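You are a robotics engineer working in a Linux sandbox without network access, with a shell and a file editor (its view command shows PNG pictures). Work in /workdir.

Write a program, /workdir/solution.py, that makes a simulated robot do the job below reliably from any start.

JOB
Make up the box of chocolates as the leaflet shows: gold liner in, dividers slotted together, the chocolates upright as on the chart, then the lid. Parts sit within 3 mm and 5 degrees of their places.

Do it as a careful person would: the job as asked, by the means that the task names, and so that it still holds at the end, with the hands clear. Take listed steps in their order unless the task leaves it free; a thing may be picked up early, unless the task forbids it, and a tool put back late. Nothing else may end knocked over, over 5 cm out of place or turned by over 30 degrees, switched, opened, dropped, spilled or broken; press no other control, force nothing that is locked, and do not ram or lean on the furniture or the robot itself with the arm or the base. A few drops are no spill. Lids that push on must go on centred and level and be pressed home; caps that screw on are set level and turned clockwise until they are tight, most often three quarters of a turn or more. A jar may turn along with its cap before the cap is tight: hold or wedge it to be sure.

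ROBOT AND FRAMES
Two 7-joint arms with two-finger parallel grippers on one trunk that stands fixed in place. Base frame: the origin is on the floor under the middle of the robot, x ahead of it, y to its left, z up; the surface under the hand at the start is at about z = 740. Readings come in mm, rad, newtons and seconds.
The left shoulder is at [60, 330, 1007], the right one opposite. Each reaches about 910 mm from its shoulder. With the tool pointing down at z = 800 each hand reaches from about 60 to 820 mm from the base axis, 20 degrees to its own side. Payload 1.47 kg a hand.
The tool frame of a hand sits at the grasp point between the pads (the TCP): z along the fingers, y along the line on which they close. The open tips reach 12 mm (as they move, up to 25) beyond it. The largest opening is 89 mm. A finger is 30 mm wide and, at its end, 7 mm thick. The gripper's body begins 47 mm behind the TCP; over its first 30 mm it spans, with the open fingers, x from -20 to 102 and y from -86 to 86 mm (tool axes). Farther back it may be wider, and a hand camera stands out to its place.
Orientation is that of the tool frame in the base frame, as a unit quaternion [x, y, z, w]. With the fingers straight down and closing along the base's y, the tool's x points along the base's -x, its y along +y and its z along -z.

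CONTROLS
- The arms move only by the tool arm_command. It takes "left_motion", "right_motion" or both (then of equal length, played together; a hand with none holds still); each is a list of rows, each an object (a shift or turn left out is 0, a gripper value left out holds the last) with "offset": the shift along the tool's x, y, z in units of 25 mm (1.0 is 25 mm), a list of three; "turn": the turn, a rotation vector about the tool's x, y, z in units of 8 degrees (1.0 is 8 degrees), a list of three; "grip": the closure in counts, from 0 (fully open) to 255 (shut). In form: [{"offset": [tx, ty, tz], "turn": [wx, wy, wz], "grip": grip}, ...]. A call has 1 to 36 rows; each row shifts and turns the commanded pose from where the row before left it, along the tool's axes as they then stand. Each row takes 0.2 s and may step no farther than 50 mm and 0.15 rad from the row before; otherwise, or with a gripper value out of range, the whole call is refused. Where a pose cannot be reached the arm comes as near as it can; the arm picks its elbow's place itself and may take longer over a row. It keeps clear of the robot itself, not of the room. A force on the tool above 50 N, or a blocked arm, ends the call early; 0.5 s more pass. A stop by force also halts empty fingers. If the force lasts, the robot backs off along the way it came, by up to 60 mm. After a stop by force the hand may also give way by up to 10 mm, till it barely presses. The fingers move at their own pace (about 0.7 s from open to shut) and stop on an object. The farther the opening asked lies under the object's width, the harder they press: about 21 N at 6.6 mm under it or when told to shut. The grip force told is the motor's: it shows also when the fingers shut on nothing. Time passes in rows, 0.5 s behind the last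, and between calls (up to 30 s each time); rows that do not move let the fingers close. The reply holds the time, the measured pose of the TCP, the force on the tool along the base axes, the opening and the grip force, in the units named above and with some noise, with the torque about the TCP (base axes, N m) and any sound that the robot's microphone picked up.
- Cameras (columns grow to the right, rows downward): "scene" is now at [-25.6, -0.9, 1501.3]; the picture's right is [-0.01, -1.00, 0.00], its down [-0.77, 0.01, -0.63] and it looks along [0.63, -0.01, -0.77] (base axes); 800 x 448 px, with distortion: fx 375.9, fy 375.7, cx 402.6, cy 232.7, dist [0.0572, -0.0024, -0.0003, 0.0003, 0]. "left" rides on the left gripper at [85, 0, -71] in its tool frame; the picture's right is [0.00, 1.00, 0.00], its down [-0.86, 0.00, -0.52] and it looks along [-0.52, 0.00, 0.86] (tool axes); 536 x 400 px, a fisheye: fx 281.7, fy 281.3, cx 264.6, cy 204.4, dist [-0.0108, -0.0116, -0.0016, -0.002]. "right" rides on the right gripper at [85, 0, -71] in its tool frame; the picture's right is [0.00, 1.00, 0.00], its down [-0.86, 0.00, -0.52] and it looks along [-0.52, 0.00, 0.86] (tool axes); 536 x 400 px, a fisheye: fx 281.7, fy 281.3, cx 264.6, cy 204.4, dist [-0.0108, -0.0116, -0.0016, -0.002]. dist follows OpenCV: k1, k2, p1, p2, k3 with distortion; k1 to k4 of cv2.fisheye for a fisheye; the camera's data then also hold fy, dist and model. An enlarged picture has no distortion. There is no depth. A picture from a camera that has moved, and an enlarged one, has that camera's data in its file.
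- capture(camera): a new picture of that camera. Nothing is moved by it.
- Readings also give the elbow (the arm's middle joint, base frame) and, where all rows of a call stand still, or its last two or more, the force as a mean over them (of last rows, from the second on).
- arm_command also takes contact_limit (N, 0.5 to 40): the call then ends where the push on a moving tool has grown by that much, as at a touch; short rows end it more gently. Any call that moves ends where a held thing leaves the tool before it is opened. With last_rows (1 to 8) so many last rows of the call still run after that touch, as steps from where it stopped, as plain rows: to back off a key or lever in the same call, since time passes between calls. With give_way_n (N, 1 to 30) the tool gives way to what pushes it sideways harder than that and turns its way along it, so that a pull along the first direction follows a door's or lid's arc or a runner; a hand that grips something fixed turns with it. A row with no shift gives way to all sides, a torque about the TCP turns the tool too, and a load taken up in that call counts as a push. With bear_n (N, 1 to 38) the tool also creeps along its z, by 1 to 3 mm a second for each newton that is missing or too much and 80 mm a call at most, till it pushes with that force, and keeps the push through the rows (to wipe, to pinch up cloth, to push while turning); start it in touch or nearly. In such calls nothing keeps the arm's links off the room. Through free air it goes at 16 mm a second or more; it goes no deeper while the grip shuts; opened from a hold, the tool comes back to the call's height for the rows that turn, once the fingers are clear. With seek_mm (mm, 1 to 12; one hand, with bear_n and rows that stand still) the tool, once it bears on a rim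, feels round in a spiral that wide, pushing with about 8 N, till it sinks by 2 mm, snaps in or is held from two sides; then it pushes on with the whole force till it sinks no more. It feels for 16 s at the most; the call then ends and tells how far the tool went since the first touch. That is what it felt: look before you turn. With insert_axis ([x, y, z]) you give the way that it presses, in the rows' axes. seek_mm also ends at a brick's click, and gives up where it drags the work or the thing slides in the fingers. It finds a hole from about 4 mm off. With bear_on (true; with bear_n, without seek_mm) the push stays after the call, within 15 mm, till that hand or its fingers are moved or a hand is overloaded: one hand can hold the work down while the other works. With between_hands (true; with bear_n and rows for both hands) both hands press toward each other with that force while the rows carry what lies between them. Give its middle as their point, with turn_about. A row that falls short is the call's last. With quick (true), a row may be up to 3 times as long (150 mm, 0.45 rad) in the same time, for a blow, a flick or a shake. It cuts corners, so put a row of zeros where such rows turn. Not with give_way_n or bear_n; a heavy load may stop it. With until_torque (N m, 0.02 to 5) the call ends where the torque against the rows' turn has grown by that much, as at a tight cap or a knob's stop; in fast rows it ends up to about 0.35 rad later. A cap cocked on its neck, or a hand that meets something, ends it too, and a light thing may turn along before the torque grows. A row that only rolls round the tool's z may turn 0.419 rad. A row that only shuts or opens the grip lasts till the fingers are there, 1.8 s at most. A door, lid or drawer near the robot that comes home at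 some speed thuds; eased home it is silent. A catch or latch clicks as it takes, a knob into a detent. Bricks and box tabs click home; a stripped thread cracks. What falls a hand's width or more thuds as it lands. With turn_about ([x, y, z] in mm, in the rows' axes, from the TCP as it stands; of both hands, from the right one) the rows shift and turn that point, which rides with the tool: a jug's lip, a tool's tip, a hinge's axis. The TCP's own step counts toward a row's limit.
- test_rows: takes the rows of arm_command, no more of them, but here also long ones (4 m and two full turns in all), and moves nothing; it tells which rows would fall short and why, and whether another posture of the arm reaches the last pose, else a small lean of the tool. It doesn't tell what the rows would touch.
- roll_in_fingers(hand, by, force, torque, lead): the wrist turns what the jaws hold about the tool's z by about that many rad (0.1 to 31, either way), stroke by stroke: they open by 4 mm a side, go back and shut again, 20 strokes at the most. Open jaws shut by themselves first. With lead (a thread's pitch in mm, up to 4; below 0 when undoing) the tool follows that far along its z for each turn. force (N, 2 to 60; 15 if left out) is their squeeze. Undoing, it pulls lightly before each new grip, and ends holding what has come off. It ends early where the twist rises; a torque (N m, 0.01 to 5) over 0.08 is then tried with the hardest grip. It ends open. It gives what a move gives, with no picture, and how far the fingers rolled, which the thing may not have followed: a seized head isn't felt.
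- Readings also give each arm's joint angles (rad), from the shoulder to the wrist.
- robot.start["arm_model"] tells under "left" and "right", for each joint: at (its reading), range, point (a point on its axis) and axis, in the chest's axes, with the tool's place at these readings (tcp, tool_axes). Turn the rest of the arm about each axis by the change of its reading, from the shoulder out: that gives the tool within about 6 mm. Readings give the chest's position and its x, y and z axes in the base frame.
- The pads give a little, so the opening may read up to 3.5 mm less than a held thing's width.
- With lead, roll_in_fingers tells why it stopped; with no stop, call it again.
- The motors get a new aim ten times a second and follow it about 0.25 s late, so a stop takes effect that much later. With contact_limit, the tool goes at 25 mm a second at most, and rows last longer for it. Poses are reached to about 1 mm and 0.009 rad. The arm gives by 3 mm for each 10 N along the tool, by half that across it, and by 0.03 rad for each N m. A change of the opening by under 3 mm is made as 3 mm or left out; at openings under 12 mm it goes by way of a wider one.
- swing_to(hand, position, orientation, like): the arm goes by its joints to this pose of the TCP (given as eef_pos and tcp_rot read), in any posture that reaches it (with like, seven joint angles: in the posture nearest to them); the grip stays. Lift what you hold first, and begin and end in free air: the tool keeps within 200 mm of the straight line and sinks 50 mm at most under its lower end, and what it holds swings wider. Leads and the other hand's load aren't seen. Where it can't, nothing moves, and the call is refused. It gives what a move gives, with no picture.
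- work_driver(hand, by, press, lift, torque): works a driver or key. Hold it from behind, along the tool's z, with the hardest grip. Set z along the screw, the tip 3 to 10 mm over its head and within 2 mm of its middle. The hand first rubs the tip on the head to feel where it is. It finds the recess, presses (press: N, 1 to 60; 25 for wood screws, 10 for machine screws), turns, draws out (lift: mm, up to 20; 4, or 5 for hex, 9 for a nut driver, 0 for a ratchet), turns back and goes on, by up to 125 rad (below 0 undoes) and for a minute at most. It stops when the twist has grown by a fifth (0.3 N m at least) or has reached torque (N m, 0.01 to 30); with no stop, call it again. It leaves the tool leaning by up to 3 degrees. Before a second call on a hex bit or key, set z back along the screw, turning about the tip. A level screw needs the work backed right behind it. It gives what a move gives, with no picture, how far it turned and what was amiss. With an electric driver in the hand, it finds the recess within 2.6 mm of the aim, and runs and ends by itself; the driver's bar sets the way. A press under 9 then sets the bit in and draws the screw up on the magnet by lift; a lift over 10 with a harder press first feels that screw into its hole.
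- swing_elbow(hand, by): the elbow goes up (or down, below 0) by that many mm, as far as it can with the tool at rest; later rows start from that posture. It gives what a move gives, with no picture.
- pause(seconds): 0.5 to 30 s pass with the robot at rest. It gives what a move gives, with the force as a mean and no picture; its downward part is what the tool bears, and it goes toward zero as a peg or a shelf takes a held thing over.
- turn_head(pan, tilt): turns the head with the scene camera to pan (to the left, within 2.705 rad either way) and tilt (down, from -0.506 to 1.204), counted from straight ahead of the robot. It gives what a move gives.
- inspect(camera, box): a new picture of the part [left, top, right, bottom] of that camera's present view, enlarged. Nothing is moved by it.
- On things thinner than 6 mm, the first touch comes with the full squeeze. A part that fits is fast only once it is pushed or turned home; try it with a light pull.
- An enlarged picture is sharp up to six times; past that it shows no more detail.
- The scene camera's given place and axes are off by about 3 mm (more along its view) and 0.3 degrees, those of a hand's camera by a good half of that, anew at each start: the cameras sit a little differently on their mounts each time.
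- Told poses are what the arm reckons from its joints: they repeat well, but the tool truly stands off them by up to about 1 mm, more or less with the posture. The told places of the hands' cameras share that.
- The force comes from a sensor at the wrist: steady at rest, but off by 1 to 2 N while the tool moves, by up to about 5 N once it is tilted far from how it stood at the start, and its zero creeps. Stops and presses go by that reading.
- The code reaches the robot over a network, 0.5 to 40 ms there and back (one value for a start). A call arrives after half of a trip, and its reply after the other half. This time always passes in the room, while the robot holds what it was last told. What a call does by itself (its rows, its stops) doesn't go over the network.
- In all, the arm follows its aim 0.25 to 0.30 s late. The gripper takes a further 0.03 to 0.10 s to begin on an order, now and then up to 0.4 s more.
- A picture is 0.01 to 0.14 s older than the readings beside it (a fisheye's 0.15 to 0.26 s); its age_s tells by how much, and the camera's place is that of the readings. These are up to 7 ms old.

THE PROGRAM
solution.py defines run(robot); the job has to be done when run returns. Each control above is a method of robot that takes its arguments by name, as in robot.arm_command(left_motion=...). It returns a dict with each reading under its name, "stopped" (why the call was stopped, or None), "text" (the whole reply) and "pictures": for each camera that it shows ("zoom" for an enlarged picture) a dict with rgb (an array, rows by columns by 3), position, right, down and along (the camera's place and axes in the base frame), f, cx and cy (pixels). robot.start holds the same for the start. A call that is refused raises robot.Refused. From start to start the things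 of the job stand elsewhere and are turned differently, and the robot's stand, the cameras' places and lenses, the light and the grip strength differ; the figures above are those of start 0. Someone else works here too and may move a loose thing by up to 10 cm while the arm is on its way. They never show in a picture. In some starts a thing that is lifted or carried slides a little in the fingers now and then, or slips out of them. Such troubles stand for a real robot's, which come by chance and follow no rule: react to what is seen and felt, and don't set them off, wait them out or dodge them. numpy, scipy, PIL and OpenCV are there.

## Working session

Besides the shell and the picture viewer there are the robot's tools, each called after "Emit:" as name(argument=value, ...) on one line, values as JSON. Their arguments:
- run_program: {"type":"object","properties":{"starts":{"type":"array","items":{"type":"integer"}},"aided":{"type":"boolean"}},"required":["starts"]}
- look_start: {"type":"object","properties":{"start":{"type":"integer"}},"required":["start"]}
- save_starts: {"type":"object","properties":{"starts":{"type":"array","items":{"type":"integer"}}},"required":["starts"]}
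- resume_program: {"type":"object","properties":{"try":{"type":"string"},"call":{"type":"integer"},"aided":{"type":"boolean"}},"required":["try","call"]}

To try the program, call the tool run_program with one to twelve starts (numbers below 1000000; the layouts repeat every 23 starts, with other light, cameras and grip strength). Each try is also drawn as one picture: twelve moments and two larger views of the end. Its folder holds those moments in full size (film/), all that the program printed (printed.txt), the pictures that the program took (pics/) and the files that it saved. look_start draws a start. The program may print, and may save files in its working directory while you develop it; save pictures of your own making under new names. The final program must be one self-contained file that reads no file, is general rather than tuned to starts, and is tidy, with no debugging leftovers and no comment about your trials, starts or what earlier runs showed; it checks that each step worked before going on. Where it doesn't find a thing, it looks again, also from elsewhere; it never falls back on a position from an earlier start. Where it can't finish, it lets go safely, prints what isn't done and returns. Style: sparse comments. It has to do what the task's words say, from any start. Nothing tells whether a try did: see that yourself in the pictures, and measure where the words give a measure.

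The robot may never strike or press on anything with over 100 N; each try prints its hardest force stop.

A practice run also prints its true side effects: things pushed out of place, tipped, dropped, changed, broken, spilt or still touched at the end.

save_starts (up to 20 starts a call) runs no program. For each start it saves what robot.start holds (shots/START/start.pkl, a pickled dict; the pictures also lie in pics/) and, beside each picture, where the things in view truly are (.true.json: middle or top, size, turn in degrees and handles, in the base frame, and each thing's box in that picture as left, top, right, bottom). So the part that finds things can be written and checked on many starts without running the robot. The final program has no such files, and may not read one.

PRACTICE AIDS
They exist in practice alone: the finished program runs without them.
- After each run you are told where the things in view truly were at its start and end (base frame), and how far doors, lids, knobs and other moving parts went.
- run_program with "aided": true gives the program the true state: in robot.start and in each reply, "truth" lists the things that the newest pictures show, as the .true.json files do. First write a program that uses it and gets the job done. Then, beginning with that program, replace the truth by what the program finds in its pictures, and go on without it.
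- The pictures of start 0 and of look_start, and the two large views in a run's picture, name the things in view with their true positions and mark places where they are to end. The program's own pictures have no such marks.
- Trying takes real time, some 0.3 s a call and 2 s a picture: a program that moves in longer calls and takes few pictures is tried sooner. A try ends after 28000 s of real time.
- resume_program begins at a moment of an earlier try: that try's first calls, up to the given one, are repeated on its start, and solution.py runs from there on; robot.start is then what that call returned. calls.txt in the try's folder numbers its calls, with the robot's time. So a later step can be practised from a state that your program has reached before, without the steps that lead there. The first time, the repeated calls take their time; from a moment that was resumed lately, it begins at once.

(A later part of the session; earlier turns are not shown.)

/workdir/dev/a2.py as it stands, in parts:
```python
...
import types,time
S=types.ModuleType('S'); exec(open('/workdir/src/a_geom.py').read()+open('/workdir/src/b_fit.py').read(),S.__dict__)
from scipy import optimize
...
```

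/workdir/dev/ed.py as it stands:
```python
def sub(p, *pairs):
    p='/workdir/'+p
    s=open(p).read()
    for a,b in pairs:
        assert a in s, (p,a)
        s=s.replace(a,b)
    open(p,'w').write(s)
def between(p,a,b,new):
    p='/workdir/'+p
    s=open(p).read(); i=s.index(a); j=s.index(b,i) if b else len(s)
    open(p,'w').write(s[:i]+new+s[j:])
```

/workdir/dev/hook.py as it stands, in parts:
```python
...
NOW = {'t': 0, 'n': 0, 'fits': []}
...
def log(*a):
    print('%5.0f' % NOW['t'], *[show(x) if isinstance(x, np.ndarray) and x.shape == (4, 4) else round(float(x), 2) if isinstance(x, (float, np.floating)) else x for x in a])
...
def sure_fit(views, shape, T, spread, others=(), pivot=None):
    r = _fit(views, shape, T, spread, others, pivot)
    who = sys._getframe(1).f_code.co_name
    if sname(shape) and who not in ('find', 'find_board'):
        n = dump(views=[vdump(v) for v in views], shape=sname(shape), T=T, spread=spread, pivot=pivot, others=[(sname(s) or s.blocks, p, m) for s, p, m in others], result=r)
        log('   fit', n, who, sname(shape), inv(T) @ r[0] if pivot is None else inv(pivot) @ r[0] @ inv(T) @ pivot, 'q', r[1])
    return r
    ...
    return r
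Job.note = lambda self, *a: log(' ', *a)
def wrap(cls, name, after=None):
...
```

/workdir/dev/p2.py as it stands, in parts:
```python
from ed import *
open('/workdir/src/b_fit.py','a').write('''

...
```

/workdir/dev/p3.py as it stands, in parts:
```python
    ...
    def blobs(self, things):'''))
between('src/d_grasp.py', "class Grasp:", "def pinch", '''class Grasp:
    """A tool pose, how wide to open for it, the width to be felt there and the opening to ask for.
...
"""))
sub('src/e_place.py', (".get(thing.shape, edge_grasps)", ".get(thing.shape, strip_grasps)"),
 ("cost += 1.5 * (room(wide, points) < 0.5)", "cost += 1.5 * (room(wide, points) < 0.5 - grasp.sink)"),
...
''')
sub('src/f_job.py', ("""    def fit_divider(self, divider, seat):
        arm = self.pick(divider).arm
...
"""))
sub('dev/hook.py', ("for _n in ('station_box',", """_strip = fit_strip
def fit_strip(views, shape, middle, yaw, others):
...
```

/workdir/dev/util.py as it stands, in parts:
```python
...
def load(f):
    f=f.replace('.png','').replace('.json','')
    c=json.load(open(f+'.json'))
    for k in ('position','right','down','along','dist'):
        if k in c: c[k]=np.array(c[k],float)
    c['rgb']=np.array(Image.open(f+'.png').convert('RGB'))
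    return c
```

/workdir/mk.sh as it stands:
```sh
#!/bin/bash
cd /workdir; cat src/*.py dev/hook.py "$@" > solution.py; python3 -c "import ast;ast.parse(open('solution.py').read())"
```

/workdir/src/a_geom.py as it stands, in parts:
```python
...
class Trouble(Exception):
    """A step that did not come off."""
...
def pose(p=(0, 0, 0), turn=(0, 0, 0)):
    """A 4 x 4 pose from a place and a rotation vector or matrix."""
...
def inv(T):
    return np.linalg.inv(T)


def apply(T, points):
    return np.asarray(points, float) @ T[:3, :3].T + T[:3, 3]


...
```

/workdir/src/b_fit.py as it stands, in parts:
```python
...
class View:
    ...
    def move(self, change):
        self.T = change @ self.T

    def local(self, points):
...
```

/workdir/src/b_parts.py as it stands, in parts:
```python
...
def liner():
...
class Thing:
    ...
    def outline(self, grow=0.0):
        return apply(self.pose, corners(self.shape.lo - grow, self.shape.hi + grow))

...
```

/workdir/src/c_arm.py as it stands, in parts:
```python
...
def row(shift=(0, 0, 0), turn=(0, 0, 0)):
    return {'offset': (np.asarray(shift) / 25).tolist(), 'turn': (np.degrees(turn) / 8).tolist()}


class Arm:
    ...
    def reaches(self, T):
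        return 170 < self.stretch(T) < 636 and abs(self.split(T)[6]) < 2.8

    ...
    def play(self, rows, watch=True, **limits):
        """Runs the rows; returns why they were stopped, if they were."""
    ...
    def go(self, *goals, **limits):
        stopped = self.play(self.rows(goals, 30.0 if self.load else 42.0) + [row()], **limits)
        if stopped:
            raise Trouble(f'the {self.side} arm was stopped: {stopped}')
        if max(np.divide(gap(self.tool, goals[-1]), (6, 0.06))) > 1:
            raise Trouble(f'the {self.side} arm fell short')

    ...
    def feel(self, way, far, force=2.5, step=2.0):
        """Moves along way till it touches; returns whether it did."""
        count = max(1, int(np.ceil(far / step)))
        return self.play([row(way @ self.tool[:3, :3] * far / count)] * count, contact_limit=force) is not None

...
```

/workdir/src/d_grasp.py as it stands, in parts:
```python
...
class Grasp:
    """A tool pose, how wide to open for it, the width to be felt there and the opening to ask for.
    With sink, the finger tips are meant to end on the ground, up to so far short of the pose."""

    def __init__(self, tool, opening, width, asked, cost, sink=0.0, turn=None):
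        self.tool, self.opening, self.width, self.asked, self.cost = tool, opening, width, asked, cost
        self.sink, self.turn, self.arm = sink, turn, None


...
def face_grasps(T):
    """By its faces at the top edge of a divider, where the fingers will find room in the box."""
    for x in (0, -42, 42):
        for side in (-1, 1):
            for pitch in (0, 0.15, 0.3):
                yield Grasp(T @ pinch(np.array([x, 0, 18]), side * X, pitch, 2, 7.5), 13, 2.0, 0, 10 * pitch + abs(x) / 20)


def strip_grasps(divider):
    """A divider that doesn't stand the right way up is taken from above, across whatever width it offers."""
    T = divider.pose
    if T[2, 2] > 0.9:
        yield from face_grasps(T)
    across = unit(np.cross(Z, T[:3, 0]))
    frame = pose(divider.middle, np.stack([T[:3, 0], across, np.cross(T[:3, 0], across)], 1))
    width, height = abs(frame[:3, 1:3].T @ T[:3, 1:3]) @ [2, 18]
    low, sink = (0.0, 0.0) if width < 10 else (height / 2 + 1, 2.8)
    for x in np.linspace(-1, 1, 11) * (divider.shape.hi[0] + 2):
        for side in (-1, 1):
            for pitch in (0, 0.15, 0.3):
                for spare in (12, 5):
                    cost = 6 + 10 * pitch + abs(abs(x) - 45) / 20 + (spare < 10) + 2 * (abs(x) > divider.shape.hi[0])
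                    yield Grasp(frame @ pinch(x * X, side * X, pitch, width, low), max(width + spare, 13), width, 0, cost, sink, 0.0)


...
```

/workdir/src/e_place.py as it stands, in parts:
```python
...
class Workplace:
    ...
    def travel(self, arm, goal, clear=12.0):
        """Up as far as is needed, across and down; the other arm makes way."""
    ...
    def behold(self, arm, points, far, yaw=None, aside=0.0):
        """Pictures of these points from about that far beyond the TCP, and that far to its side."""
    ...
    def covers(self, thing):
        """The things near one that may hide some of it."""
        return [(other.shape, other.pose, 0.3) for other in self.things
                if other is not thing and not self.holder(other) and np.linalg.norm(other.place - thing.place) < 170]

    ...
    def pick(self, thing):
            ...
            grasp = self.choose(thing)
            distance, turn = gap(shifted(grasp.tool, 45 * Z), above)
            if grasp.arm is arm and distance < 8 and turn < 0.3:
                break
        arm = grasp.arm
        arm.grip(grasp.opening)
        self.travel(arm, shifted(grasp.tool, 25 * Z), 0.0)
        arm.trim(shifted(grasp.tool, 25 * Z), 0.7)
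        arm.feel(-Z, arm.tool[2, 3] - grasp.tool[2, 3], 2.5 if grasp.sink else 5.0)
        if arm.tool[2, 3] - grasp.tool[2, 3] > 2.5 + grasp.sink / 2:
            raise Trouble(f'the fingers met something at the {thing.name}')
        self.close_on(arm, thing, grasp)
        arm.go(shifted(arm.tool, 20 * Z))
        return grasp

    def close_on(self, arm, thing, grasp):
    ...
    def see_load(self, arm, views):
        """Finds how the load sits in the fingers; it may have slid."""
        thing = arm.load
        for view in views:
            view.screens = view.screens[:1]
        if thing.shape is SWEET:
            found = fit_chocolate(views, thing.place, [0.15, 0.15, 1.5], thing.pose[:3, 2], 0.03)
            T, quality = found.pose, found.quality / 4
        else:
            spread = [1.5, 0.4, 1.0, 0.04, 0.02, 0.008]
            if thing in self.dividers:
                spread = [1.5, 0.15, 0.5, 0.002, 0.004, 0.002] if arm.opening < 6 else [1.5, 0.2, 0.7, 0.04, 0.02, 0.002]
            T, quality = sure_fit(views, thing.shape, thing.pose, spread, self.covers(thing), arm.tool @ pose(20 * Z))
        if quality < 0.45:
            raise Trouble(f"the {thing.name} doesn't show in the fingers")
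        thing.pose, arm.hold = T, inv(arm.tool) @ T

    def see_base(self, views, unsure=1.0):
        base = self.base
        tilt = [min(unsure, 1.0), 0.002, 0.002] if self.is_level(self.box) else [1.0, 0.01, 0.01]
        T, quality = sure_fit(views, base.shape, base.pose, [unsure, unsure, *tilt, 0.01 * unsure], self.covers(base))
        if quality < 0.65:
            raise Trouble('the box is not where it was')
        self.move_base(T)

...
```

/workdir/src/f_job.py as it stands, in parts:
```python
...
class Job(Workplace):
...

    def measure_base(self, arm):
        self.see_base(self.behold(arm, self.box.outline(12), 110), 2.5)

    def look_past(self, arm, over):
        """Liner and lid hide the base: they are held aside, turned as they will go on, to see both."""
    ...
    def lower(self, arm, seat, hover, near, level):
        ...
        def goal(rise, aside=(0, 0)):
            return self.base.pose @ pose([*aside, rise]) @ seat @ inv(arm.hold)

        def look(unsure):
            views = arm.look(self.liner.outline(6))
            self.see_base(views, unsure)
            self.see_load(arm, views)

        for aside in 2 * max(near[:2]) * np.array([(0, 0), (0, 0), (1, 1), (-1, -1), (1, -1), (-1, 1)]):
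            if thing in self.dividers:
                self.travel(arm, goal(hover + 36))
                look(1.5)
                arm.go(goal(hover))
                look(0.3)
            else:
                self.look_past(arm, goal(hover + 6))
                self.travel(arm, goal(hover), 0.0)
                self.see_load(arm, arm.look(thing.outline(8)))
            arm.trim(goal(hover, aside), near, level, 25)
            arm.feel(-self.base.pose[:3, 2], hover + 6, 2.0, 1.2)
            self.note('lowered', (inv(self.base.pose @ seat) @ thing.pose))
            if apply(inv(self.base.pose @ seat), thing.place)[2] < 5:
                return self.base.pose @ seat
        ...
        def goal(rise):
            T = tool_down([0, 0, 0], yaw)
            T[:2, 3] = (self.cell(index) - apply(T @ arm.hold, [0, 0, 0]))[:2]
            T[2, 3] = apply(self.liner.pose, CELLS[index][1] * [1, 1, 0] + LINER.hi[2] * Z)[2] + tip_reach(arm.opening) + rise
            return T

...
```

```bash
cd /workdir/dev && python3 - <<'E'
from ed import *
sub('src/a_geom.py',("""        self.T = change @ self.T
""","""        self.T, self.screens = change @ self.T, [(shape, change @ T) for shape, T in self.screens]
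"""))
sub('src/d_grasp.py',("pitch, 2, 7.5), 13, 2.0","pitch, 2, 9.0), 13, 2.0"),
("With sink, the finger tips are meant to end on the ground, up to so far short of the pose.","With sink, the finger tips are meant to end on the ground, within so many mm of the pose."),
("(height / 2 + 1, 2.8)","(height / 2, 2.8)"))
sub('src/e_place.py',
("""        arm.feel(-Z, arm.tool[2, 3] - grasp.tool[2, 3], 2.5 if grasp.sink else 5.0)
        if arm.tool[2, 3] - grasp.tool[2, 3] > 2.5 + grasp.sink / 2:
            raise Trouble(f'the fingers met something at the {thing.name}')
        self.close_on(arm, thing, grasp)
""","""        touched = arm.feel(-Z, arm.tool[2, 3] - grasp.tool[2, 3] + 2 * grasp.sink, 2.5 if grasp.sink else 5.0)
        if arm.tool[2, 3] - grasp.tool[2, 3] > 2.5:
            raise Trouble(f'the fingers met something at the {thing.name}')
        if touched and grasp.sink:
            arm.play([row()] * 4 + [{'grip': 255}, row()], bear_n=4)
        self.close_on(arm, thing, grasp)
"""),
("""                spread = [1.5, 0.15, 0.5, 0.002, 0.004, 0.002] if arm.opening < 6 else [1.5, 0.2, 0.7, 0.04, 0.02, 0.002]
            T, quality = sure_fit(views, thing.shape, thing.pose, spread, self.covers(thing), arm.tool @ pose(20 * Z))
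""","""                spread = [3.0, 0.15, 1.0, 0.002, 0.005, 0.002] if arm.opening < 6 else [1.5, 0.2, 0.7, 0.04, 0.02, 0.002]
            T, quality = sure_fit(views, thing.shape, thing.pose, spread, (), arm.tool @ pose(20 * Z))
"""))
sub('src/f_job.py',
("""    def measure_base(self, arm):
        self.see_base(self.behold(arm, self.box.outline(12), 110), 2.5)

""","""    def look_along(self, arm, over):
        \"\"\"A divider's end is hard to tell from what lies behind it, so it is pictured before three backgrounds.\"\"\"
        views, points = [], apply(inv(arm.tool), arm.load.outline(14))
        points[:, 0] = np.maximum(points[:, 0], 0)
        for T in (over @ pose(45 * X), over @ pose(-25 * X), over):
            if arm.reaches(T):
                before = arm.tool
                self.travel(arm, T)
                for view in views:
                    view.move(arm.tool @ inv(before))
                views += arm.look(apply(arm.tool, points))
        self.see_load(arm, views)
        self.see_base(arm.look(self.liner.outline(6)), 1.5)

"""),
("""        def look(unsure):
            views = arm.look(self.liner.outline(6))
            self.see_base(views, unsure)
            self.see_load(arm, views)

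""",""),
("""                self.travel(arm, goal(hover + 36))
                look(1.5)
                arm.go(goal(hover))
                look(0.3)
""","""                self.look_along(arm, goal(hover + 30))
                arm.go(goal(hover + 4), goal(hover))
                self.see_base(arm.look(self.liner.outline(6)), 0.3)
"""))
E
cd ..; ./mk.sh
```

```text
Traceback (most recent call last):
  File "<stdin>", line 2, in <module>
  File "/workdir/dev/ed.py", line 5, in sub
    assert a in s, (p,a)
           ^^^^^^
AssertionError: ('/workdir/src/a_geom.py', '        self.T = change @ self.T\n')
```

Emit:
run_program(starts=[104,113,109,117])

```text
start 104: the program ran to its end; ended at 3078 s after 1500 calls; force stops 0; side effects: none; picture: runs/035_start104/film.png
truly, at the start (base frame, mm): red box bottom middle [438.0, -38.0, 752.0], turned -86.0 degrees; gold liner middle [737.0, 230.0, 758.0], turned -90.0 degrees; long divider middle [620.0, -280.0, 762.0], turned -90.0 degrees; long divider middle [650.0, -280.0, 762.0], turned -90.0 degrees; short divider middle [530.0, -280.0, 762.0], turned -90.0 degrees; short divider middle [560.0, -280.0, 762.0], turned -90.0 degrees; short divider middle [590.0, -280.0, 762.0], turned -90.0 degrees; raspberry chocolate middle [613.0, 205.0, 758.0], turned 133.0 degrees; white chocolate middle [363.0, 230.0, 750.0], turned -30.0 degrees; green tea chocolate middle [570.0, 46.0, 758.0], turned -106.0 degrees; dark chocolate middle [560.0, 375.0, 758.0], turned -90.0 degrees; gold foil chocolate middle [476.0, 86.0, 758.0], turned 36.0 degrees; strawberry chocolate middle [537.0, 242.0, 758.0], turned 118.0 degrees; strawberry chocolate middle [450.0, 239.0, 750.0], turned 178.0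 degrees; gold foil chocolate middle [761.0, 70.0, 760.0], turned 156.0 degrees; dark chocolate middle [649.0, 380.0, 758.0], turned 83.0 degrees
truly, at the end (base frame, mm): red box bottom middle [369.0, 0.0, 746.0], turned -90.0 degrees; gold liner middle [368.0, 1.0, 753.0], turned -90.0 degrees; long divider middle [389.0, 0.0, 755.0], turned -90.0 degrees; long divider middle [347.0, 1.0, 755.0], turned -90.0 degrees; short divider middle [368.0, 0.0, 755.0], turned 179.0 degrees; short divider middle [368.0, -41.0, 755.0], turned 178.0 degrees; short divider middle [368.0, 43.0, 755.0], turned 180.0 degrees; raspberry chocolate middle [408.0, 63.0, 756.0], turned 106.0 degrees; white chocolate middle [410.0, 22.0, 756.0], turned -49.0 degrees; green tea chocolate middle [326.0, 22.0, 756.0], turned -89.0 degrees; dark chocolate middle [326.0, 64.0, 756.0], turned 59.0 degrees; gold foil chocolate middle [368.0, 63.0, 756.0], turned 24.0 degrees; strawberry chocolate middle [369.0, -20.0, 756.0], turned 79.0 degrees; strawberry chocolate middle [368.0, 21.0, 756.0], turned 143.0 degrees; gold foil chocolate middle [369.0, -62.0, 756.0], turned 140.0 degrees; dark chocolate middle [411.0, -62.0, 756.0], turned 26.0 degrees

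start 113: the program ran to its end; ended at 2185 s after 1127 calls; force stops 0; side effects: none; picture: runs/035_start113/film.png
truly, at the start (base frame, mm): red box bottom middle [599.0, -77.0, 754.0], turned -29.0 degrees; gold liner middle [837.0, 180.0, 758.0], turned -90.0 degrees; long divider middle [720.0, -330.0, 762.0], turned -90.0 degrees; long divider middle [750.0, -330.0, 762.0], turned -90.0 degrees; short divider middle [630.0, -330.0, 762.0], turned -90.0 degrees; short divider middle [660.0, -330.0, 762.0], turned -90.0 degrees; short divider middle [690.0, -330.0, 762.0], turned -90.0 degrees; raspberry chocolate middle [612.0, 166.0, 758.0], turned -57.0 degrees; white chocolate middle [546.0, 214.0, 750.0], turned -10.0 degrees; green tea chocolate middle [563.0, 65.0, 754.0], turned 66.0 degrees; dark chocolate middle [606.0, 355.0, 758.0], turned 114.0 degrees; gold foil chocolate middle [621.0, 111.0, 758.0], turned -45.0 degrees; strawberry chocolate middle [657.0, 254.0, 758.0], turned 3.0 degrees; strawberry chocolate middle [607.0, 301.0, 758.0], turned 87.0 degrees; gold foil chocolate middle [863.0, -161.0, 760.0], turned -38.0 degrees; dark chocolate middle [797.0, 321.0, 758.0], turned 110.0 degrees
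truly, at the end (base frame, mm): red box bottom middle [454.0, 1.0, 746.0], turned 89.0 degrees; gold liner middle [454.0, 1.0, 753.0], turned -91.0 degrees; long divider middle [475.0, 1.0, 755.0], turned 89.0 degrees; long divider middle [433.0, 1.0, 755.0], turned 89.0 degrees; short divider middle [454.0, 1.0, 755.0], turned -179.0 degrees; short divider middle [453.0, -41.0, 755.0], turned 0.0 degrees; short divider middle [454.0, 43.0, 755.0], turned 2.0 degrees; raspberry chocolate middle [495.0, 63.0, 756.0], turned -72.0 degrees; white chocolate middle [495.0, 22.0, 756.0], turned -28.0 degrees; green tea chocolate middle [495.0, -19.0, 756.0], turned 100.0 degrees; dark chocolate middle [413.0, 65.0, 756.0], turned 42.0 degrees; gold foil chocolate middle [455.0, 64.0, 756.0], turned -64.0 degrees; strawberry chocolate middle [455.0, 22.0, 756.0], turned -26.0 degrees; strawberry chocolate middle [454.0, -19.0, 756.0], turned 46.0 degrees; gold foil chocolate middle [453.0, -62.0, 756.0], turned 4.0 degrees; dark chocolate middle [494.0, -62.0, 756.0], turned 70.0 degrees

start 109: the program ran to its end; ended at 506 s after 263 calls; force stops 0; side effects: none; picture: runs/035_start109/film.png
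truly, at the start (base frame, mm): red box bottom middle [603.0, 21.0, 754.0], turned -26.0 degrees; gold liner middle [787.0, 280.0, 758.0], turned -90.0 degrees; long divider middle [670.0, -230.0, 762.0], turned -90.0 degrees; long divider middle [700.0, -230.0, 762.0], turned -90.0 degrees; short divider middle [580.0, -230.0, 762.0], turned -90.0 degrees; short divider middle [610.0, -230.0, 762.0], turned -90.0 degrees; short divider middle [640.0, -230.0, 762.0], turned -90.0 degrees; raspberry chocolate middle [564.0, 150.0, 758.0], turned 90.0 degrees; white chocolate middle [546.0, 320.0, 758.0], turned -65.0 degrees; green tea chocolate middle [534.0, 250.0, 758.0], turned 131.0 degrees; dark chocolate middle [551.0, 450.0, 758.0], turned -169.0 degrees; gold foil chocolate middle [612.0, 270.0, 758.0], turned 154.0 degrees; strawberry chocolate middle [538.0, 381.0, 758.0], turned 86.0 degrees; strawberry chocolate middle [640.0, 326.0, 758.0], turned -85.0 degrees; gold foil chocolate middle [780.0, -87.0, 758.0], turned 46.0 degrees; dark chocolate middle [768.0, 414.0, 758.0], turned 155.0 degrees
truly, at the end (base frame, mm): red box bottom middle [435.0, -79.0, 746.0], turned -90.0 degrees; gold liner middle [435.0, -79.0, 753.0], turned -90.0 degrees; long divider middle [393.0, 213.0, 749.0], turned -122.0 degrees; long divider middle [706.0, -232.0, 762.0], turned -91.0 degrees; short divider middle [585.0, -229.0, 762.0], turned -91.0 degrees; short divider middle [615.0, -230.0, 762.0], turned -91.0 degrees; short divider middle [645.0, -230.0, 762.0], turned -91.0 degrees; raspberry chocolate middle [564.0, 150.0, 758.0], turned 90.0 degrees; white chocolate middle [546.0, 320.0, 758.0], turned -65.0 degrees; green tea chocolate middle [534.0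, 250.0, 758.0], turned 131.0 degrees; dark chocolate middle [551.0, 450.0, 758.0], turned -169.0 degrees; gold foil chocolate middle [612.0, 270.0, 758.0], turned 154.0 degrees; strawberry chocolate middle [538.0, 381.0, 758.0], turned 86.0 degrees; strawberry chocolate middle [640.0, 326.0, 758.0], turned -85.0 degrees; gold foil chocolate middle [780.0, -87.0, 758.0], turned 46.0 degrees; dark chocolate middle [768.0, 414.0, 758.0], turned 155.0 degrees

start 117: the program ran to its end; ended at 2847 s after 1532 calls; force stops 0; side effects: none; picture: runs/035_start117/film.png
truly, at the start (base frame, mm): red box bottom middle [554.0, -30.0, 753.0], turned 91.0 degrees; gold liner middle [905.0, 249.0, 758.0], turned 94.0 degrees; long divider middle [720.0, -330.0, 762.0], turned -90.0 degrees; long divider middle [750.0, -330.0, 762.0], turned -90.0 degrees; short divider middle [630.0, -330.0, 762.0], turned -90.0 degrees; short divider middle [660.0, -330.0, 762.0], turned -90.0 degrees; short divider middle [690.0, -330.0, 762.0], turned -90.0 degrees; raspberry chocolate middle [665.0, -69.0, 758.0], turned 51.0 degrees; white chocolate middle [579.0, 204.0, 758.0], turned 103.0 degrees; green tea chocolate middle [613.0, 99.0, 758.0], turned -65.0 degrees; dark chocolate middle [601.0, 347.0, 758.0], turned 50.0 degrees; gold foil chocolate middle [685.0, 83.0, 758.0], turned -73.0 degrees; strawberry chocolate middle [626.0, 266.0, 758.0], turned 140.0 degrees; strawberry chocolate middle [678.0, 278.0, 758.0], turned 105.0 degrees; gold foil chocolate middle [795.0, -177.0, 759.0], turned 157.0 degrees; dark chocolate middle [786.0, 298.0, 758.0], turned -40.0 degrees
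truly, at the end (base frame, mm): red box bottom middle [452.0, -119.0, 746.0], turned 90.0 degrees; gold liner middle [452.0, -119.0, 753.0], turned 90.0 degrees; long divider middle [473.0, -119.0, 755.0], turned 90.0 degrees; long divider middle [431.0, -119.0, 755.0], turned 90.0 degrees; short divider middle [453.0, -119.0, 755.0], turned -1.0 degrees; short divider middle [452.0, -161.0, 755.0], turned 0.0 degrees; short divider middle [453.0, -77.0, 755.0], turned -1.0 degrees; raspberry chocolate middle [495.0, -56.0, 756.0], turned 59.0 degrees; white chocolate middle [495.0, -97.0, 756.0], turned 121.0 degrees; green tea chocolate middle [494.0, -140.0, 756.0], turned -88.0 degrees; dark chocolate middle [411.0, -54.0, 756.0], turned 5.0 degrees; gold foil chocolate middle [453.0, -56.0, 756.0], turned -64.0 degrees; strawberry chocolate middle [453.0, -98.0, 756.0], turned 107.0 degrees; strawberry chocolate middle [453.0, -140.0, 756.0], turned 54.0 degrees; gold foil chocolate middle [451.0, -182.0, 756.0], turned -164.0 degrees; dark chocolate middle [493.0, -182.0, 756.0], turned -92.0 degrees
```

```bash
cd /workdir; for d in runs/035*; do echo == $d; grep "TROUBLE\|lowered\|see_load \(LONG\|SHORT\|LID\)\|Error\|made up\|Not done\|end,\|confirm \[" $d/log.txt | cut -c1-130; done
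```

```text
== runs/035_start104
   97   lowered [-0.18  0.13  0.02] [-0.05 -0.02  0.06]
  100   confirm [1.36 0.39 0.39] 0.94
  126    fit #16 see_load LONG [ 0.29 -0.13 -0.31] [-0.01  0.11 -0.09] q 1.0
  128    fit #18 see_load LONG [ 0.01 -0.08 -0.01] [-0.02  0.04  0.01] q 0.97
  136   lowered [-0.29 -0.54  0.74] [ 0.05 -0.19  0.08]
  140   confirm [0.52 1.7  1.49] 1.0
  166    fit #24 see_load LONG [-0.18 -0.18  0.47] [ 0.01 -0.11 -0.14] q 1.0
  167    fit #26 see_load LONG [ 0.21 -0.03 -0.27] [-0.02  0.18 -0.04] q 1.0
  178   lowered [-0.51  0.53  1.19] [-0.33  0.24  0.05]
  181   confirm [0.56 0.36 1.48] 1.0
  206    fit #32 see_load SHORT [ 0.24 -0.16 -0.02] [-0.03 -0.02 -0.12] q 1.0
  208    fit #34 see_load SHORT [ 0.06  0.   -0.05] [-0.02  0.04 -0.03] q 1.0
  217   lowered [-0.77 -0.04  2.04] [-0.09  0.1  -0.06]
  220   confirm [0.68 0.78 0.69] 0.97
  247    fit #40 see_load SHORT [ 0.1   0.15 -0.16] [-0.15  0.09 -0.22] q 1.0
  249    fit #42 see_load SHORT [-0.04 -0.17  0.01] [-0.   -0.04 -0.05] q 1.0
  256   lowered [-0.05 -0.81  2.33] [-0.24 -0.02  0.04]
  260   confirm [1.5  0.42 1.24] 0.97
  286    fit #48 see_load SHORT [ 0.1  -0.11 -0.01] [-0.02 -0.03 -0.1 ] q 1.0
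  288    fit #50 see_load SHORT [ 0.1   0.01 -0.01] [-0.02 -0.03 -0.04] q 1.0
  298   lowered [-0.45  0.04  1.89] [-0.   -0.07 -0.12]
  302   confirm [0.22 0.37 2.56] 1.0
  786   TROUBLE the chocolate is not in the fingers
  842   TROUBLE no hand can take the chocolate
  904   TROUBLE no hand can take the chocolate
  965   TROUBLE no hand can take the chocolate
 1023   TROUBLE no hand can take the chocolate
 1090   TROUBLE no hand can take the chocolate
 1225   TROUBLE no hand can take the chocolate
 1283   TROUBLE no hand can take the chocolate
 1346   TROUBLE no hand can take the chocolate
 1509   TROUBLE no hand can take the chocolate
 1658   TROUBLE no hand can take the chocolate
 1714   TROUBLE no hand can take the chocolate
 1784   TROUBLE no hand can take the chocolate
 1944   TROUBLE no hand can take the chocolate
 2052   TROUBLE no hand can take the chocolate
 2250   TROUBLE a chocolate is not where it was
 2298   TROUBLE no hand can take the chocolate
 2480   TROUBLE no hand can take the chocolate
 2642   TROUBLE no hand can take the chocolate
 2768   TROUBLE no hand can take the chocolate
 2831   TROUBLE no hand can take the chocolate
 2897   TROUBLE no hand can take the chocolate
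 2951   TROUBLE no hand can take the chocolate
 3017   TROUBLE no hand can take the chocolate
 3072   TROUBLE a chocolate is not where it was
Not done, as a chocolate is not where it was: the chocolates, the lid
 3078 end, real 3326 s
== runs/035_start109
   99   lowered [-0.2   0.06 -0.96] [0.33 0.32 0.13]
  103   confirm [0.6 0.5 1.4] 0.94
  125   TROUBLE the long divider slipped in the fingers
  182   TROUBLE the long divider is not in the fingers
  262   TROUBLE the long divider is not in the fingers
  320   TROUBLE the long divider is not in the fingers
  380   TROUBLE the long divider is not in the fingers
  434   TROUBLE the fingers met something at the long divider
  490   TROUBLE there is no room to lay the divider down
Not done, as there is no room to lay the divider down: a long divider, a long divider, a short divider, a short divider, a short d
  506 end, real 453 s
== runs/035_start113
   99   lowered [-0.54  0.24 -0.17] [ 0.18 -0.28  0.01]
  103   confirm [0.84 1.05 1.46] 0.97
  130    fit #16 see_load LONG [-0.17 -0.05 -0.41] [ 0.01  0.06 -0.08] q 1.0
  132    fit #18 see_load LONG [ 0.09 -0.02 -0.13] [-0.   -0.02 -0.03] q 0.98
  141   lowered [-0.02  0.27  1.62] [ 0.02  0.05 -0.05]
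  144   confirm [0.16 1.19 0.71] 0.97
  173    fit #24 see_load LONG [-1.01  0.05  0.08] [-0.01 -0.06  0.02] q 1.0
  175    fit #26 see_load LONG [-0.53 -0.12  0.81] [ 0.01 -0.2  -0.04] q 0.94
  182   lowered [-0.23 -0.38  1.78] [ 0.03 -0.01  0.01]
  187   confirm [0.45 0.24 1.4 ] 1.0
  214    fit #32 see_load SHORT [-0.11  0.01 -0.07] [-0.02 -0.01 -0.05] q 1.0
  216    fit #34 see_load SHORT [ 0.09 -0.07 -0.02] [ 0.   -0.01  0.01] q 1.0
  226   lowered [-0.5   0.21  0.58] [-0.03  0.08 -0.27]
  230   confirm [0.75 0.16 1.54] 0.98
  266    fit #42 see_load SHORT [-0.19  0.01  0.  ] [ 0.   -0.02 -0.01] q 0.9
  270    fit #44 see_load SHORT [ 0.03 -0.04  0.03] [ 0.02 -0.04 -0.03] q 1.0
  275   lowered [ 0.98 -0.08  2.58] [-0.32 -0.27 -0.11]
  279   confirm [0.9  0.32 1.7 ] 0.95
  301    fit #50 see_load SHORT [0.65 0.08 0.  ] [-0.02 -0.03  0.01] q 1.0
  303    fit #52 see_load SHORT [-0.04 -0.11 -0.01] [-0.01 -0.03 -0.02] q 1.0
  313   lowered [-0.18  0.34  1.02] [ 0.14 -0.01 -0.19]
  317   confirm [0.58 0.09 1.27] 1.0
  414   TROUBLE the chocolate is not in the fingers
  742   TROUBLE no hand can take the chocolate
  883   TROUBLE no hand can take the chocolate
 1032   TROUBLE no hand can take the chocolate
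 1266   TROUBLE no hand can take the chocolate
 1487   TROUBLE no hand can take the chocolate
 1561   TROUBLE no hand can take the chocolate
 1614   TROUBLE a chocolate is not where it was
 1780   TROUBLE no hand can take the chocolate
 1852   TROUBLE no hand can take the chocolate
 1975   TROUBLE no hand can take the chocolate
 2034   TROUBLE no hand can take the chocolate
 2087   TROUBLE no hand can take the chocolate
 2134   TROUBLE a chocolate is not where it was
 2180   TROUBLE no hand can take the chocolate
Not done, as no hand can take the chocolate: the chocolates, the lid
 2185 end, real 2368 s
== runs/035_start117
   60   TROUBLE the box slipped in the fingers
  151   lowered [-0.01  0.01  0.69] [-0.02 -0.05 -0.09]
  155   confirm [0.28 0.21 0.94] 0.96
  186    fit #20 see_load LONG [ 0.44 -0.05  0.1 ] [-0.01 -0.03 -0.06] q 1.0
  188    fit #22 see_load LONG [-0.14 -0.    0.14] [-0.03 -0.11 -0.02] q 1.0
  220   lowered [-0.11 -0.28  1.66] [ 0.27 -0.03 -0.03]
  223   confirm [0.1  0.39 1.4 ] 0.95
  253    fit #28 see_load LONG [-0.85 -0.08  0.03] [-0.02 -0.06 -0.05] q 1.0
  255    fit #30 see_load LONG [ 0.06  0.04 -0.12] [-0.    0.    0.04] q 1.0
  262   lowered [ 0.12 -0.16  1.66] [-0.38 -0.03  0.04]
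  266   confirm [0.29 0.5  1.2 ] 1.0
  291    fit #36 see_load SHORT [ 0.19 -0.07 -0.05] [-0.02  0.04 -0.08] q 1.0
  293    fit #38 see_load SHORT [ 0.03 -0.01 -0.04] [-0.03 -0.01 -0.03] q 1.0
  301   lowered [0.37 0.83 0.67] [-0.09  0.13 -0.25]
  304   confirm [1.48 0.53 0.93] 0.95
  328    fit #44 see_load SHORT [ 0.34 -0.06  0.05] [-0.02 -0.08 -0.05] q 1.0
  330    fit #46 see_load SHORT [0.11 0.02 0.02] [-0.02 -0.07 -0.03] q 1.0
  334   lowered [0.31 0.26 2.08] [0.09 0.03 0.1 ]
  339   confirm [0.95 0.29 0.71] 1.0
  362    fit #52 see_load SHORT [ 0.18 -0.04 -0.03] [-0.02  0.02 -0.06] q 1.0
  363    fit #54 see_load SHORT [ 0.02 -0.02 -0.03] [-0.02  0.02 -0.05] q 1.0
  368   lowered [0.1  0.38 1.05] [-0.18  0.18  0.01]
  372   confirm [0.71 0.08 0.84] 1.0
  488   TROUBLE no hand can take the chocolate
  544   TROUBLE no hand can take the chocolate
  641   TROUBLE the chocolate doesn't show in the fingers
  698   TROUBLE the chocolate met something in the box
  753   TROUBLE the chocolate met something in the box
  809   TROUBLE the chocolate met something in the box
  827   TROUBLE the chocolate slipped in the fingers
 1000   TROUBLE no hand can take the chocolate
 1053   TROUBLE no hand can take the chocolate
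 1107   TROUBLE no hand can take the chocolate
 1263   TROUBLE no hand can take the chocolate
 1321   TROUBLE a chocolate is not where it was
 1375   TROUBLE no hand can take the chocolate
 1434   TROUBLE no hand can take the chocolate
 1489   TROUBLE no hand can take the chocolate
 1574   TROUBLE no hand can take the chocolate
 1672   TROUBLE no hand can take the chocolate
 1728   TROUBLE no hand can take the chocolate
 1784   TROUBLE no hand can take the chocolate
 1846   TROUBLE no hand can take the chocolate
 1902   TROUBLE no hand can take the chocolate
 1953   TROUBLE no hand can take the chocolate
 2038   TROUBLE the chocolate slipped in the fingers
 2349   TROUBLE no hand can take the chocolate
 2400   TROUBLE no hand can take the chocolate
 2450   TROUBLE no hand can take the chocolate
 2525   TROUBLE no hand can take the chocolate
 2576   TROUBLE no hand can take the chocolate
 2625   TROUBLE a chocolate is not where it was
 2674   TROUBLE no hand can take the chocolate
 2726   TROUBLE no hand can take the chocolate
 2783   TROUBLE no hand can take the chocolate
 2840   TROUBLE no hand can take the chocolate
Not done, as no hand can take the chocolate: the chocolates, the lid
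 2847 end, real 2971 s
```

```bash
cd /workdir/dev && python3 - <<'E'
from ed import *
sub('src/b_fit.py',("""        self.T = change @ self.T
""","""        self.T, self.screens = change @ self.T, [(shape, change @ T) for shape, T in self.screens]
"""))
sub('src/d_grasp.py',("pitch, 2, 7.5), 13, 2.0","pitch, 2, 9.0), 13, 2.0"),
("With sink, the finger tips are meant to end on the ground, up to so far short of the pose.","With sink, the finger tips are meant to end on the ground, within so many mm of the pose."),
("(height / 2 + 1, 2.8)","(height / 2, 2.8)"))
sub('src/e_place.py',
("""        arm.feel(-Z, arm.tool[2, 3] - grasp.tool[2, 3], 2.5 if grasp.sink else 5.0)
        if arm.tool[2, 3] - grasp.tool[2, 3] > 2.5 + grasp.sink / 2:
            raise Trouble(f'the fingers met something at the {thing.name}')
        self.close_on(arm, thing, grasp)
""","""        touched = arm.feel(-Z, arm.tool[2, 3] - grasp.tool[2, 3] + 2 * grasp.sink, 2.5 if grasp.sink else 5.0)
        if arm.tool[2, 3] - grasp.tool[2, 3] > 2.5:
            raise Trouble(f'the fingers met something at the {thing.name}')
        if touched and grasp.sink:
            arm.play([row()] * 4 + [{'grip': 255}, row()], bear_n=4)
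        self.close_on(arm, thing, grasp)
"""),
("""                spread = [1.5, 0.15, 0.5, 0.002, 0.004, 0.002] if arm.opening < 6 else [1.5, 0.2, 0.7, 0.04, 0.02, 0.002]
            T, quality = sure_fit(views, thing.shape, thing.pose, spread, self.covers(thing), arm.tool @ pose(20 * Z))
""","""                spread = [3.0, 0.15, 1.0, 0.002, 0.005, 0.002] if arm.opening < 6 else [1.5, 0.2, 0.7, 0.04, 0.02, 0.002]
            T, quality = sure_fit(views, thing.shape, thing.pose, spread, (), arm.tool @ pose(20 * Z))
"""))
sub('src/f_job.py',
("""    def measure_base(self, arm):
        self.see_base(self.behold(arm, self.box.outline(12), 110), 2.5)

""","""    def look_along(self, arm, over):
        \"\"\"A divider's end is hard to tell from what lies behind it, so it is pictured before three backgrounds.\"\"\"
        views, points = [], apply(inv(arm.tool), arm.load.outline(14))
        points[:, 0] = np.maximum(points[:, 0], 0)
        for T in (over @ pose(45 * X), over @ pose(-25 * X), over):
            if arm.reaches(T):
                before = arm.tool
                self.travel(arm, T)
                for view in views:
                    view.move(arm.tool @ inv(before))
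                views += arm.look(apply(arm.tool, points))
        self.see_load(arm, views)
        self.see_base(arm.look(self.liner.outline(6)), 1.5)

"""),
("""        def look(unsure):
            views = arm.look(self.liner.outline(6))
            self.see_base(views, unsure)
            self.see_load(arm, views)

""",""),
("""                self.travel(arm, goal(hover + 36))
                look(1.5)
                arm.go(goal(hover))
                look(0.3)
""","""                self.look_along(arm, goal(hover + 30))
                arm.go(goal(hover + 4), goal(hover))
                self.see_base(arm.look(self.liner.outline(6)), 0.3)
"""))
sub('dev/hook.py',("Job.note = lambda self, *a: log(' ', *a)","""def _note(self, *a):
    log(' ', *a)
    if a[0] == 'TROUBLE':
        NOW['troubles'] = NOW.get('troubles', 0) + 1
        if NOW['troubles'] > NOW.get('limit', 11): raise RuntimeError('too many troubles')
Job.note = _note"""))
print('ok')
E
cd ..; dev/lg.sh 035_start104 " 7[0-9][0-9] " "elbow\|fit #" | head -50; cat src/b_sweet.py
```

```text
ok
== /workdir/runs/035_start104
  709   release [-0.28  0.21 11.47] [  1.93  -0.55 -90.42]
  711   landed [-1.21 -0.15  0.01] [-0.08  0.21  0.  ] dark 4.14
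  711 pack_chocolate chocolate [647.12 380.27 758.81]
  726   picked left w 26.3 N 7.6 split [ 0.   -0.    0.   -0.09] stretch 516 turn None
  734   release [ 0.28 -0.51 11.17] [  1.95  -1.11 -90.32]
  737   landed [-0.01  0.21  0.01] [ 0.32 -0.53  0.  ] dark 4.09
  737 take_stock
  741   cell 0 raspberry | raspberry [-0.46  0.41 -0.44] 33.66 2.25
  741   cell 1 white | white [ 0.03  1.51 -0.  ] 0.21 4.98
  741   cell 2 green tea | green tea [-0.31  0.42  0.01] 0.07 4.66
  741   cell 3 dark | dark [ 1.4  -1.44  0.07] 34.05 2.28
  741   cell 4 gold foil | gold foil [ 0.12 -0.16 -0.58] 1.53 1.71
  741   cell 5 strawberry | strawberry [ 0.99  0.08 -0.01] 0.39 3.76
  741   cell 6 strawberry | strawberry [-0.27 -0.23  0.  ] 0.41 3.96
  741   cell 7 gold foil | gold foil [ 0.17  0.83 -0.47] 11.02 1.44
  741   cell 8 dark | dark [0.5  0.16 0.  ] 0.1 2.32
  741   cell 9 green tea | green tea [0.24 1.2  0.01] 0.32 4.8
  741   cell 10 white | white [-0.19  0.42 -0.01] 0.2 5.58
  741   cell 11 raspberry | raspberry [-0.98 -0.85 -0.32] 3.75 1.95
  741    scan 36 s [('green tea', array([337.,  18., 777.]), 24, 3.5)]
  741 pack_chocolate chocolate [336.56  17.86 777.49]
  786   TROUBLE the chocolate is not in the fingers
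  796 look_round 0 box [368.62   0.11 739.64] [-0.29  0.25 90.57] board [646.04 -19.37 739.99] [-0.    0.   -0.01]
  796 take_stock
  806   cell 0 raspberry | raspberry [-0.34  0.42  0.  ] 0.02 2.27
  806   cell 1 white | white [0.17 1.47 0.01] 0.27 4.95
  806   cell 2 green tea | green tea [-0.16  0.42 -0.  ] 0.09 4.7
  806   cell 3 dark | dark [ 1.15 -1.61 -0.27] 33.13 2.35
  806   cell 4 gold foil | gold foil [0.81 0.76 0.16] 19.37 1.71
  806   cell 5 strawberry | strawberry [1.07 0.08 0.01] 0.54 3.83
  806   cell 6 strawberry | strawberry [-0.07 -0.29  0.  ] 0.69 4.08
  806   cell 7 gold foil | gold foil [ 0.2   0.17 -0.58] 6.36 1.43
  806   cell 8 dark | dark [0.5  0.12 0.01] 0.61 2.36
  806   cell 9 green tea | green tea [ 0.31  1.33 -0.  ] 0.1 4.85
  806   cell 10 white | white [-0.08  0.36  0.  ] 0.17 5.53
  806   cell 11 raspberry | raspberry [-0.94 -0.69 -0.44] 5.92 1.98
  806    scan 28 s [('green tea', array([336.,  18., 777.]), 19, 3.5)]
  806 pack_chocolate chocolate [336.26  18.2  777.19]
  842   TROUBLE no hand can take the chocolate
  852 look_round 0 box [368.37   0.45 739.63] [-0.23  0.17 90.59] board [646.04 -19.37 739.99] [-0.    0.   -0.01]
  852 take_stock
  862   cell 0 raspberry | raspberry [-0.93  0.06 -0.11] 4.9 2.19
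  862   cell 1 white | white [0.11 1.44 0.  ] 0.08 4.74
  862   cell 2 green tea | green tea [-0.23  0.52  0.01] 0.03 4.87
  862   cell 3 dark | dark [ 0.34 -0.56 -0.  ] 0.08 2.23
  862   cell 4 gold foil | gold foil [ 0.14  0.14 -0.23] 3.09 1.72
  862   cell 5 strawberry | strawberry [ 0.98 -0.01  0.01] 0.16 3.84
  862   cell 6 strawberry | strawberry [-0.14 -0.17 -0.01] 0.57 4.31
  862   cell 7 gold foil | gold foil [ 0.19  1.05 -0.61] 6.2 1.36


# ---------------------------------------------------------------- the pose and kind of a chocolate

# Colours as (log red/green, log green/blue, log brightness beside its surroundings), with their spreads.
BROWN, CREAM = ((0.27, 0.25, -0.72), (0.11, 0.12, 0.36)), ((0.13, 0.25, 0.15), (0.08, 0.11, 0.3))
DOMES = {'raspberry': (((1.05, 0.03, 0.0), (0.22, 0.14, 0.4)), 0.1), 'white': (CREAM, 0.0),
         'green tea': (((-0.1, 0.75, -0.1), (0.11, 0.17, 0.4)), 0.0), 'dark': (BROWN, 0.3),
         'gold foil': (((0.3, 1.0, 0.0), (0.11, 0.24, 0.5)), 0.05),
         'strawberry': (((0.52, -0.06, 0.1), (0.13, 0.13, 0.35)), 0.2)}
KINDS = list(DOMES)
HEIGHT = 21.0
FAINT_EDGE, RARE_COLOUR = 0.06, 0.4


def hues(rgb):
    light = np.log(rgb + 12)
    return np.stack([light[..., 0] - light[..., 1], light[..., 1] - light[..., 2], light.max(-1)], -1)


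def density(colours, middle, spread):
    return np.exp(-0.5 * (((colours - np.float32(middle)) / np.float32(spread)) ** 2).sum(-1)) / (15.75 * np.prod(spread))


def density_like(colours, samples):
    """How common each colour is among the samples, or among these in shadow."""
    cell = np.array([0.028, 0.028, 0.12])
    counts = np.zeros((72, 72, 32))
    index = np.clip((colours.reshape(-1, 3) + [0.4, 0.5, 2.4]) / cell, 0, np.array(counts.shape) - 1)
    for shade, share in ((0, 0.6), (3, 0.27), (5, 0.13)):
        at = np.maximum(np.rint(index[samples.ravel()]).astype(int) - [0, 0, shade], 0)
        np.add.at(counts, tuple(at.T), share / max(len(at), 1) / cell.prod())
    return ndimage.map_coordinates(ndimage.gaussian_filter(counts, 1.0), index.T, order=1).reshape(samples.shape)


@functools.cache
def outlines(depth):
    """For each angle (3 degrees apart) between a chocolate's axis and the way to the camera, as complex numbers:
    its whole outline, that of the part in front (dome or cup), and where the second stands apart from the first."""
    circle = np.exp(2j * np.pi * np.arange(40) / 40)
    cup = [(11.5, -10.5), (14.0, 1.1)]
    dome = [(12.85 * np.cos(a), 2.5 + 7.8 * np.sin(a)) for a in np.radians(np.arange(-10, 90, 10))]

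    def hull(rings, a):
        r, z = np.array(rings).T[..., None]
        x, y = r * circle.real, r * circle.imag
        p = (x * np.cos(a) + z * np.sin(a) + 1j * y) * depth / (depth + x * np.sin(a) - z * np.cos(a))
        p = p.ravel()[cv2.convexHull(np.float32([p.real.ravel(), p.imag.ravel()]).T.copy(), returnPoints=False)[:, 0]]
        p = np.append(p, p[0])
        way = np.append(0, np.cumsum(abs(np.diff(p))))
        return np.interp(np.linspace(0, way[-1], 48, endpoint=False), way, p)

    angles = np.radians(np.arange(0, 181, 3))
    whole = np.array([hull(cup + dome, a) for a in angles])
    front = np.array([hull(dome if a < np.pi / 2 else cup, a) for a in angles])
    side = unit_complex(np.roll(whole, -1, 1) - whole)[:, None]
    inside = ((front[:, :, None] - whole[:, None]) * side.conj()).imag.min(2)
    return whole, front, np.clip(inside / 1.5, 0, 1)


def unit_complex(z):
    return z / np.maximum(abs(z), 1e-9)


class Patch:
    """The part of a picture round a chocolate, seen straight on, with its edges and colours."""
    PIXEL, SIZE = 0.4, 140

    def __init__(self, view, centre):
        self.place, self.depth = view.place, np.linalg.norm(centre - view.place)
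        along = unit(centre - view.place)
        right = unit(np.cross(view.T[:3, 1], along))
        self.axes = np.stack([right, np.cross(along, right), along], 1)
        grid = (np.arange(self.SIZE) - (self.SIZE - 1) / 2) * self.PIXEL
        points = centre + grid[None, :, None] * right + grid[:, None, None] * self.axes[:, 1]
        uv = view.project(points)
        scale = view.f / self.depth
        rgb = view.sample(uv, cv2.GaussianBlur(view.rgb, (0, 0), max(0.5, 0.2 * scale)))
        seen = view.inside(uv, 0) & ~np.kron(view.hidden(points[1::4, 1::4], 1.0), np.ones((4, 4), bool))
        colours = hues(rgb)
        around = seen & (abs(np.hypot(grid[:, None], grid) - 23) < 4)
        colours[..., 2] -= np.median(colours[around, 2]) if around.any() else 5.0
        cream = density(colours, *CREAM)
        parts = [density(colours, *BROWN)]
        parts += [density(colours, *colour) * (1 - trim) + cream * trim for colour, trim in DOMES.values()]
        gy, gx = np.gradient(cv2.GaussianBlur(np.log(rgb + 12), (0, 0), 1.0), axis=(0, 1))
        steep = (gx * gx + gy * gy).sum(-1)
        weight = seen / (steep + (FAINT_EDGE * min(1.0, 0.3 * scale + 0.2)) ** 2)
        self.lines = np.float32(np.stack([(gx * gx - gy * gy).sum(-1) * weight, 2 * (gx * gy).sum(-1) * weight, seen], -1))
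        ground = np.minimum(density_like(colours, around), 20)[..., None]
        odds = np.log((np.stack(parts, -1) + RARE_COLOUR) / (ground + RARE_COLOUR))
        odds[..., 1 + KINDS.index('dark')] += 2.5 * (np.minimum(steep * weight, 0.8) - 0.45)
        self.sums = np.float32(np.cumsum(odds * seen[..., None], 1) - odds * seen[..., None] / 2) * self.PIXEL
        self.outlines = outlines(round(1.1 ** round(np.log(self.depth) / np.log(1.1))))

    def blur(self, mm):
        self.maps = [cv2.GaussianBlur(self.lines, (0, 0), mm / self.PIXEL) * np.float32([1 + mm, 1 + mm, 1]),
                     self.sums[..., :4].copy(), self.sums[..., 4:].copy()]

    def trace(self, line):
        """Along a closed line: how well each piece lies on an edge, and the sums of the odds within it."""
        step = (np.roll(line, -1, 1) - np.roll(line, 1, 1)) / 2
        uv = np.float32(np.stack([line.real, line.imag], -1) / self.PIXEL + (self.SIZE - 1) / 2)
        lines, *sums = [cv2.remap(m, uv, None, cv2.INTER_LINEAR, borderMode=cv2.BORDER_REPLICATE) for m in self.maps]
        across = -step ** 2 / abs(step)
        on = across.real * lines[..., 0] + across.imag * lines[..., 1] - 0.3 * abs(step) * lines[..., 2]
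        return on, np.einsum('ij,ijk->ik', step.imag, np.concatenate(sums, -1))

    def score(self, centres, axes):
        """For each pose: how well it lies on the edges, and how well the colours suit each kind."""
        c, a = (centres - self.place) @ self.axes, axes @ self.axes
        facing = -(a * unit(c)).sum(1)
        a = a + facing[:, None] * unit(c)
        index = np.rint(np.degrees(np.arccos(np.clip(facing, -1, 1))) / 3).astype(int)
        turn, middle = [(v * self.depth / c[:, 2])[:, None] for v in (unit_complex(a[:, 0] + 1j * a[:, 1]), c[:, 0] + 1j * c[:, 1])]
        whole, front, apart = (table[index] for table in self.outlines)
        (outer, whole), (inner, front) = self.trace(middle + turn * whole), self.trace(middle + turn * front)
        colour = np.where(index[:, None] < 30, front[:, 1:] + (whole - front)[:, :1], front[:, :1] + (whole - front)[:, 1:])
        return (outer.sum(1) + (inner * apart).sum(1)) / 90, colour / 600


class Chocolate(Thing):
    def __init__(self, centre, axis=Z, kind=None, quality=0.0):
        super().__init__(SWEET, pose(centre, unit(np.cross(Z, axis) + 1e-9 * X) * angle(Z, axis)), 'chocolate')
        self.kind, self.quality = kind, quality


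def fit_chocolate(views, centre, spread, axis=None, lean=0.2, count=700):
    """Fits a chocolate near centre (spread: mm along x, y, z); with no axis given it may lie any way."""
    patches = [Patch(view, centre) for view in views]
    spread = np.array(spread, float)
    centres = centre + RANDOM.normal(size=(2 * count, 3)) * spread
    if axis is None:
        axes = unit(RANDOM.normal(size=centres.shape) + 3 * Z * (RANDOM.random((2 * count, 1)) < 0.3))
    else:
        axes = unit(axis + lean * RANDOM.normal(size=centres.shape))
    for blur, keep in ((1.5, 60), (1.1, 40), (0.8, 25), (0.5, 15), (0.35, 10), (0.3, 6), (0.3, 1)):
        for patch in patches:
            patch.blur(blur)
        edge, colour = (np.mean(v, 0) for v in zip(*[patch.score(centres, axes) for patch in patches]))
        value = 3 * edge + colour.max(1)
        prior = 0.02 * (((centres - centre) / spread) ** 2).sum(1)
        if axis is not None:
            prior += 0.04 * (1 - axes @ axis) / lean ** 2
        best = np.argsort(prior - value)[:keep]
        if keep > 1:
            parents = np.concatenate([best, RANDOM.choice(best, count)])
            noise = RANDOM.normal(size=(2, len(parents), 3)) * RANDOM.random((len(parents), 1)) * blur
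            noise[:, :keep] = 0
            centres = centres[parents] + noise[0] * np.minimum(spread, [1.5, 1.5, 2.5])
            axes = unit(axes[parents] + noise[1] * min(lean, 0.25) * 1.5)
    i = best[0]
    second, first = np.sort(colour[i])[-2:]
    return Chocolate(centres[i], axes[i], KINDS[colour[i].argmax()] if first - second > 0.15 else None, value[i])


def distinct(fits, least, known=()):
    """The good fits, without those that would overlap a better one or a chocolate that is known."""
    found = []
    for sweet in sorted(fits, key=lambda sweet: -sweet.quality):
        if sweet.quality > least and all(np.linalg.norm(sweet.place - other.place) > 19 for other in [*known, *found]):
            found.append(sweet)
    return found
```

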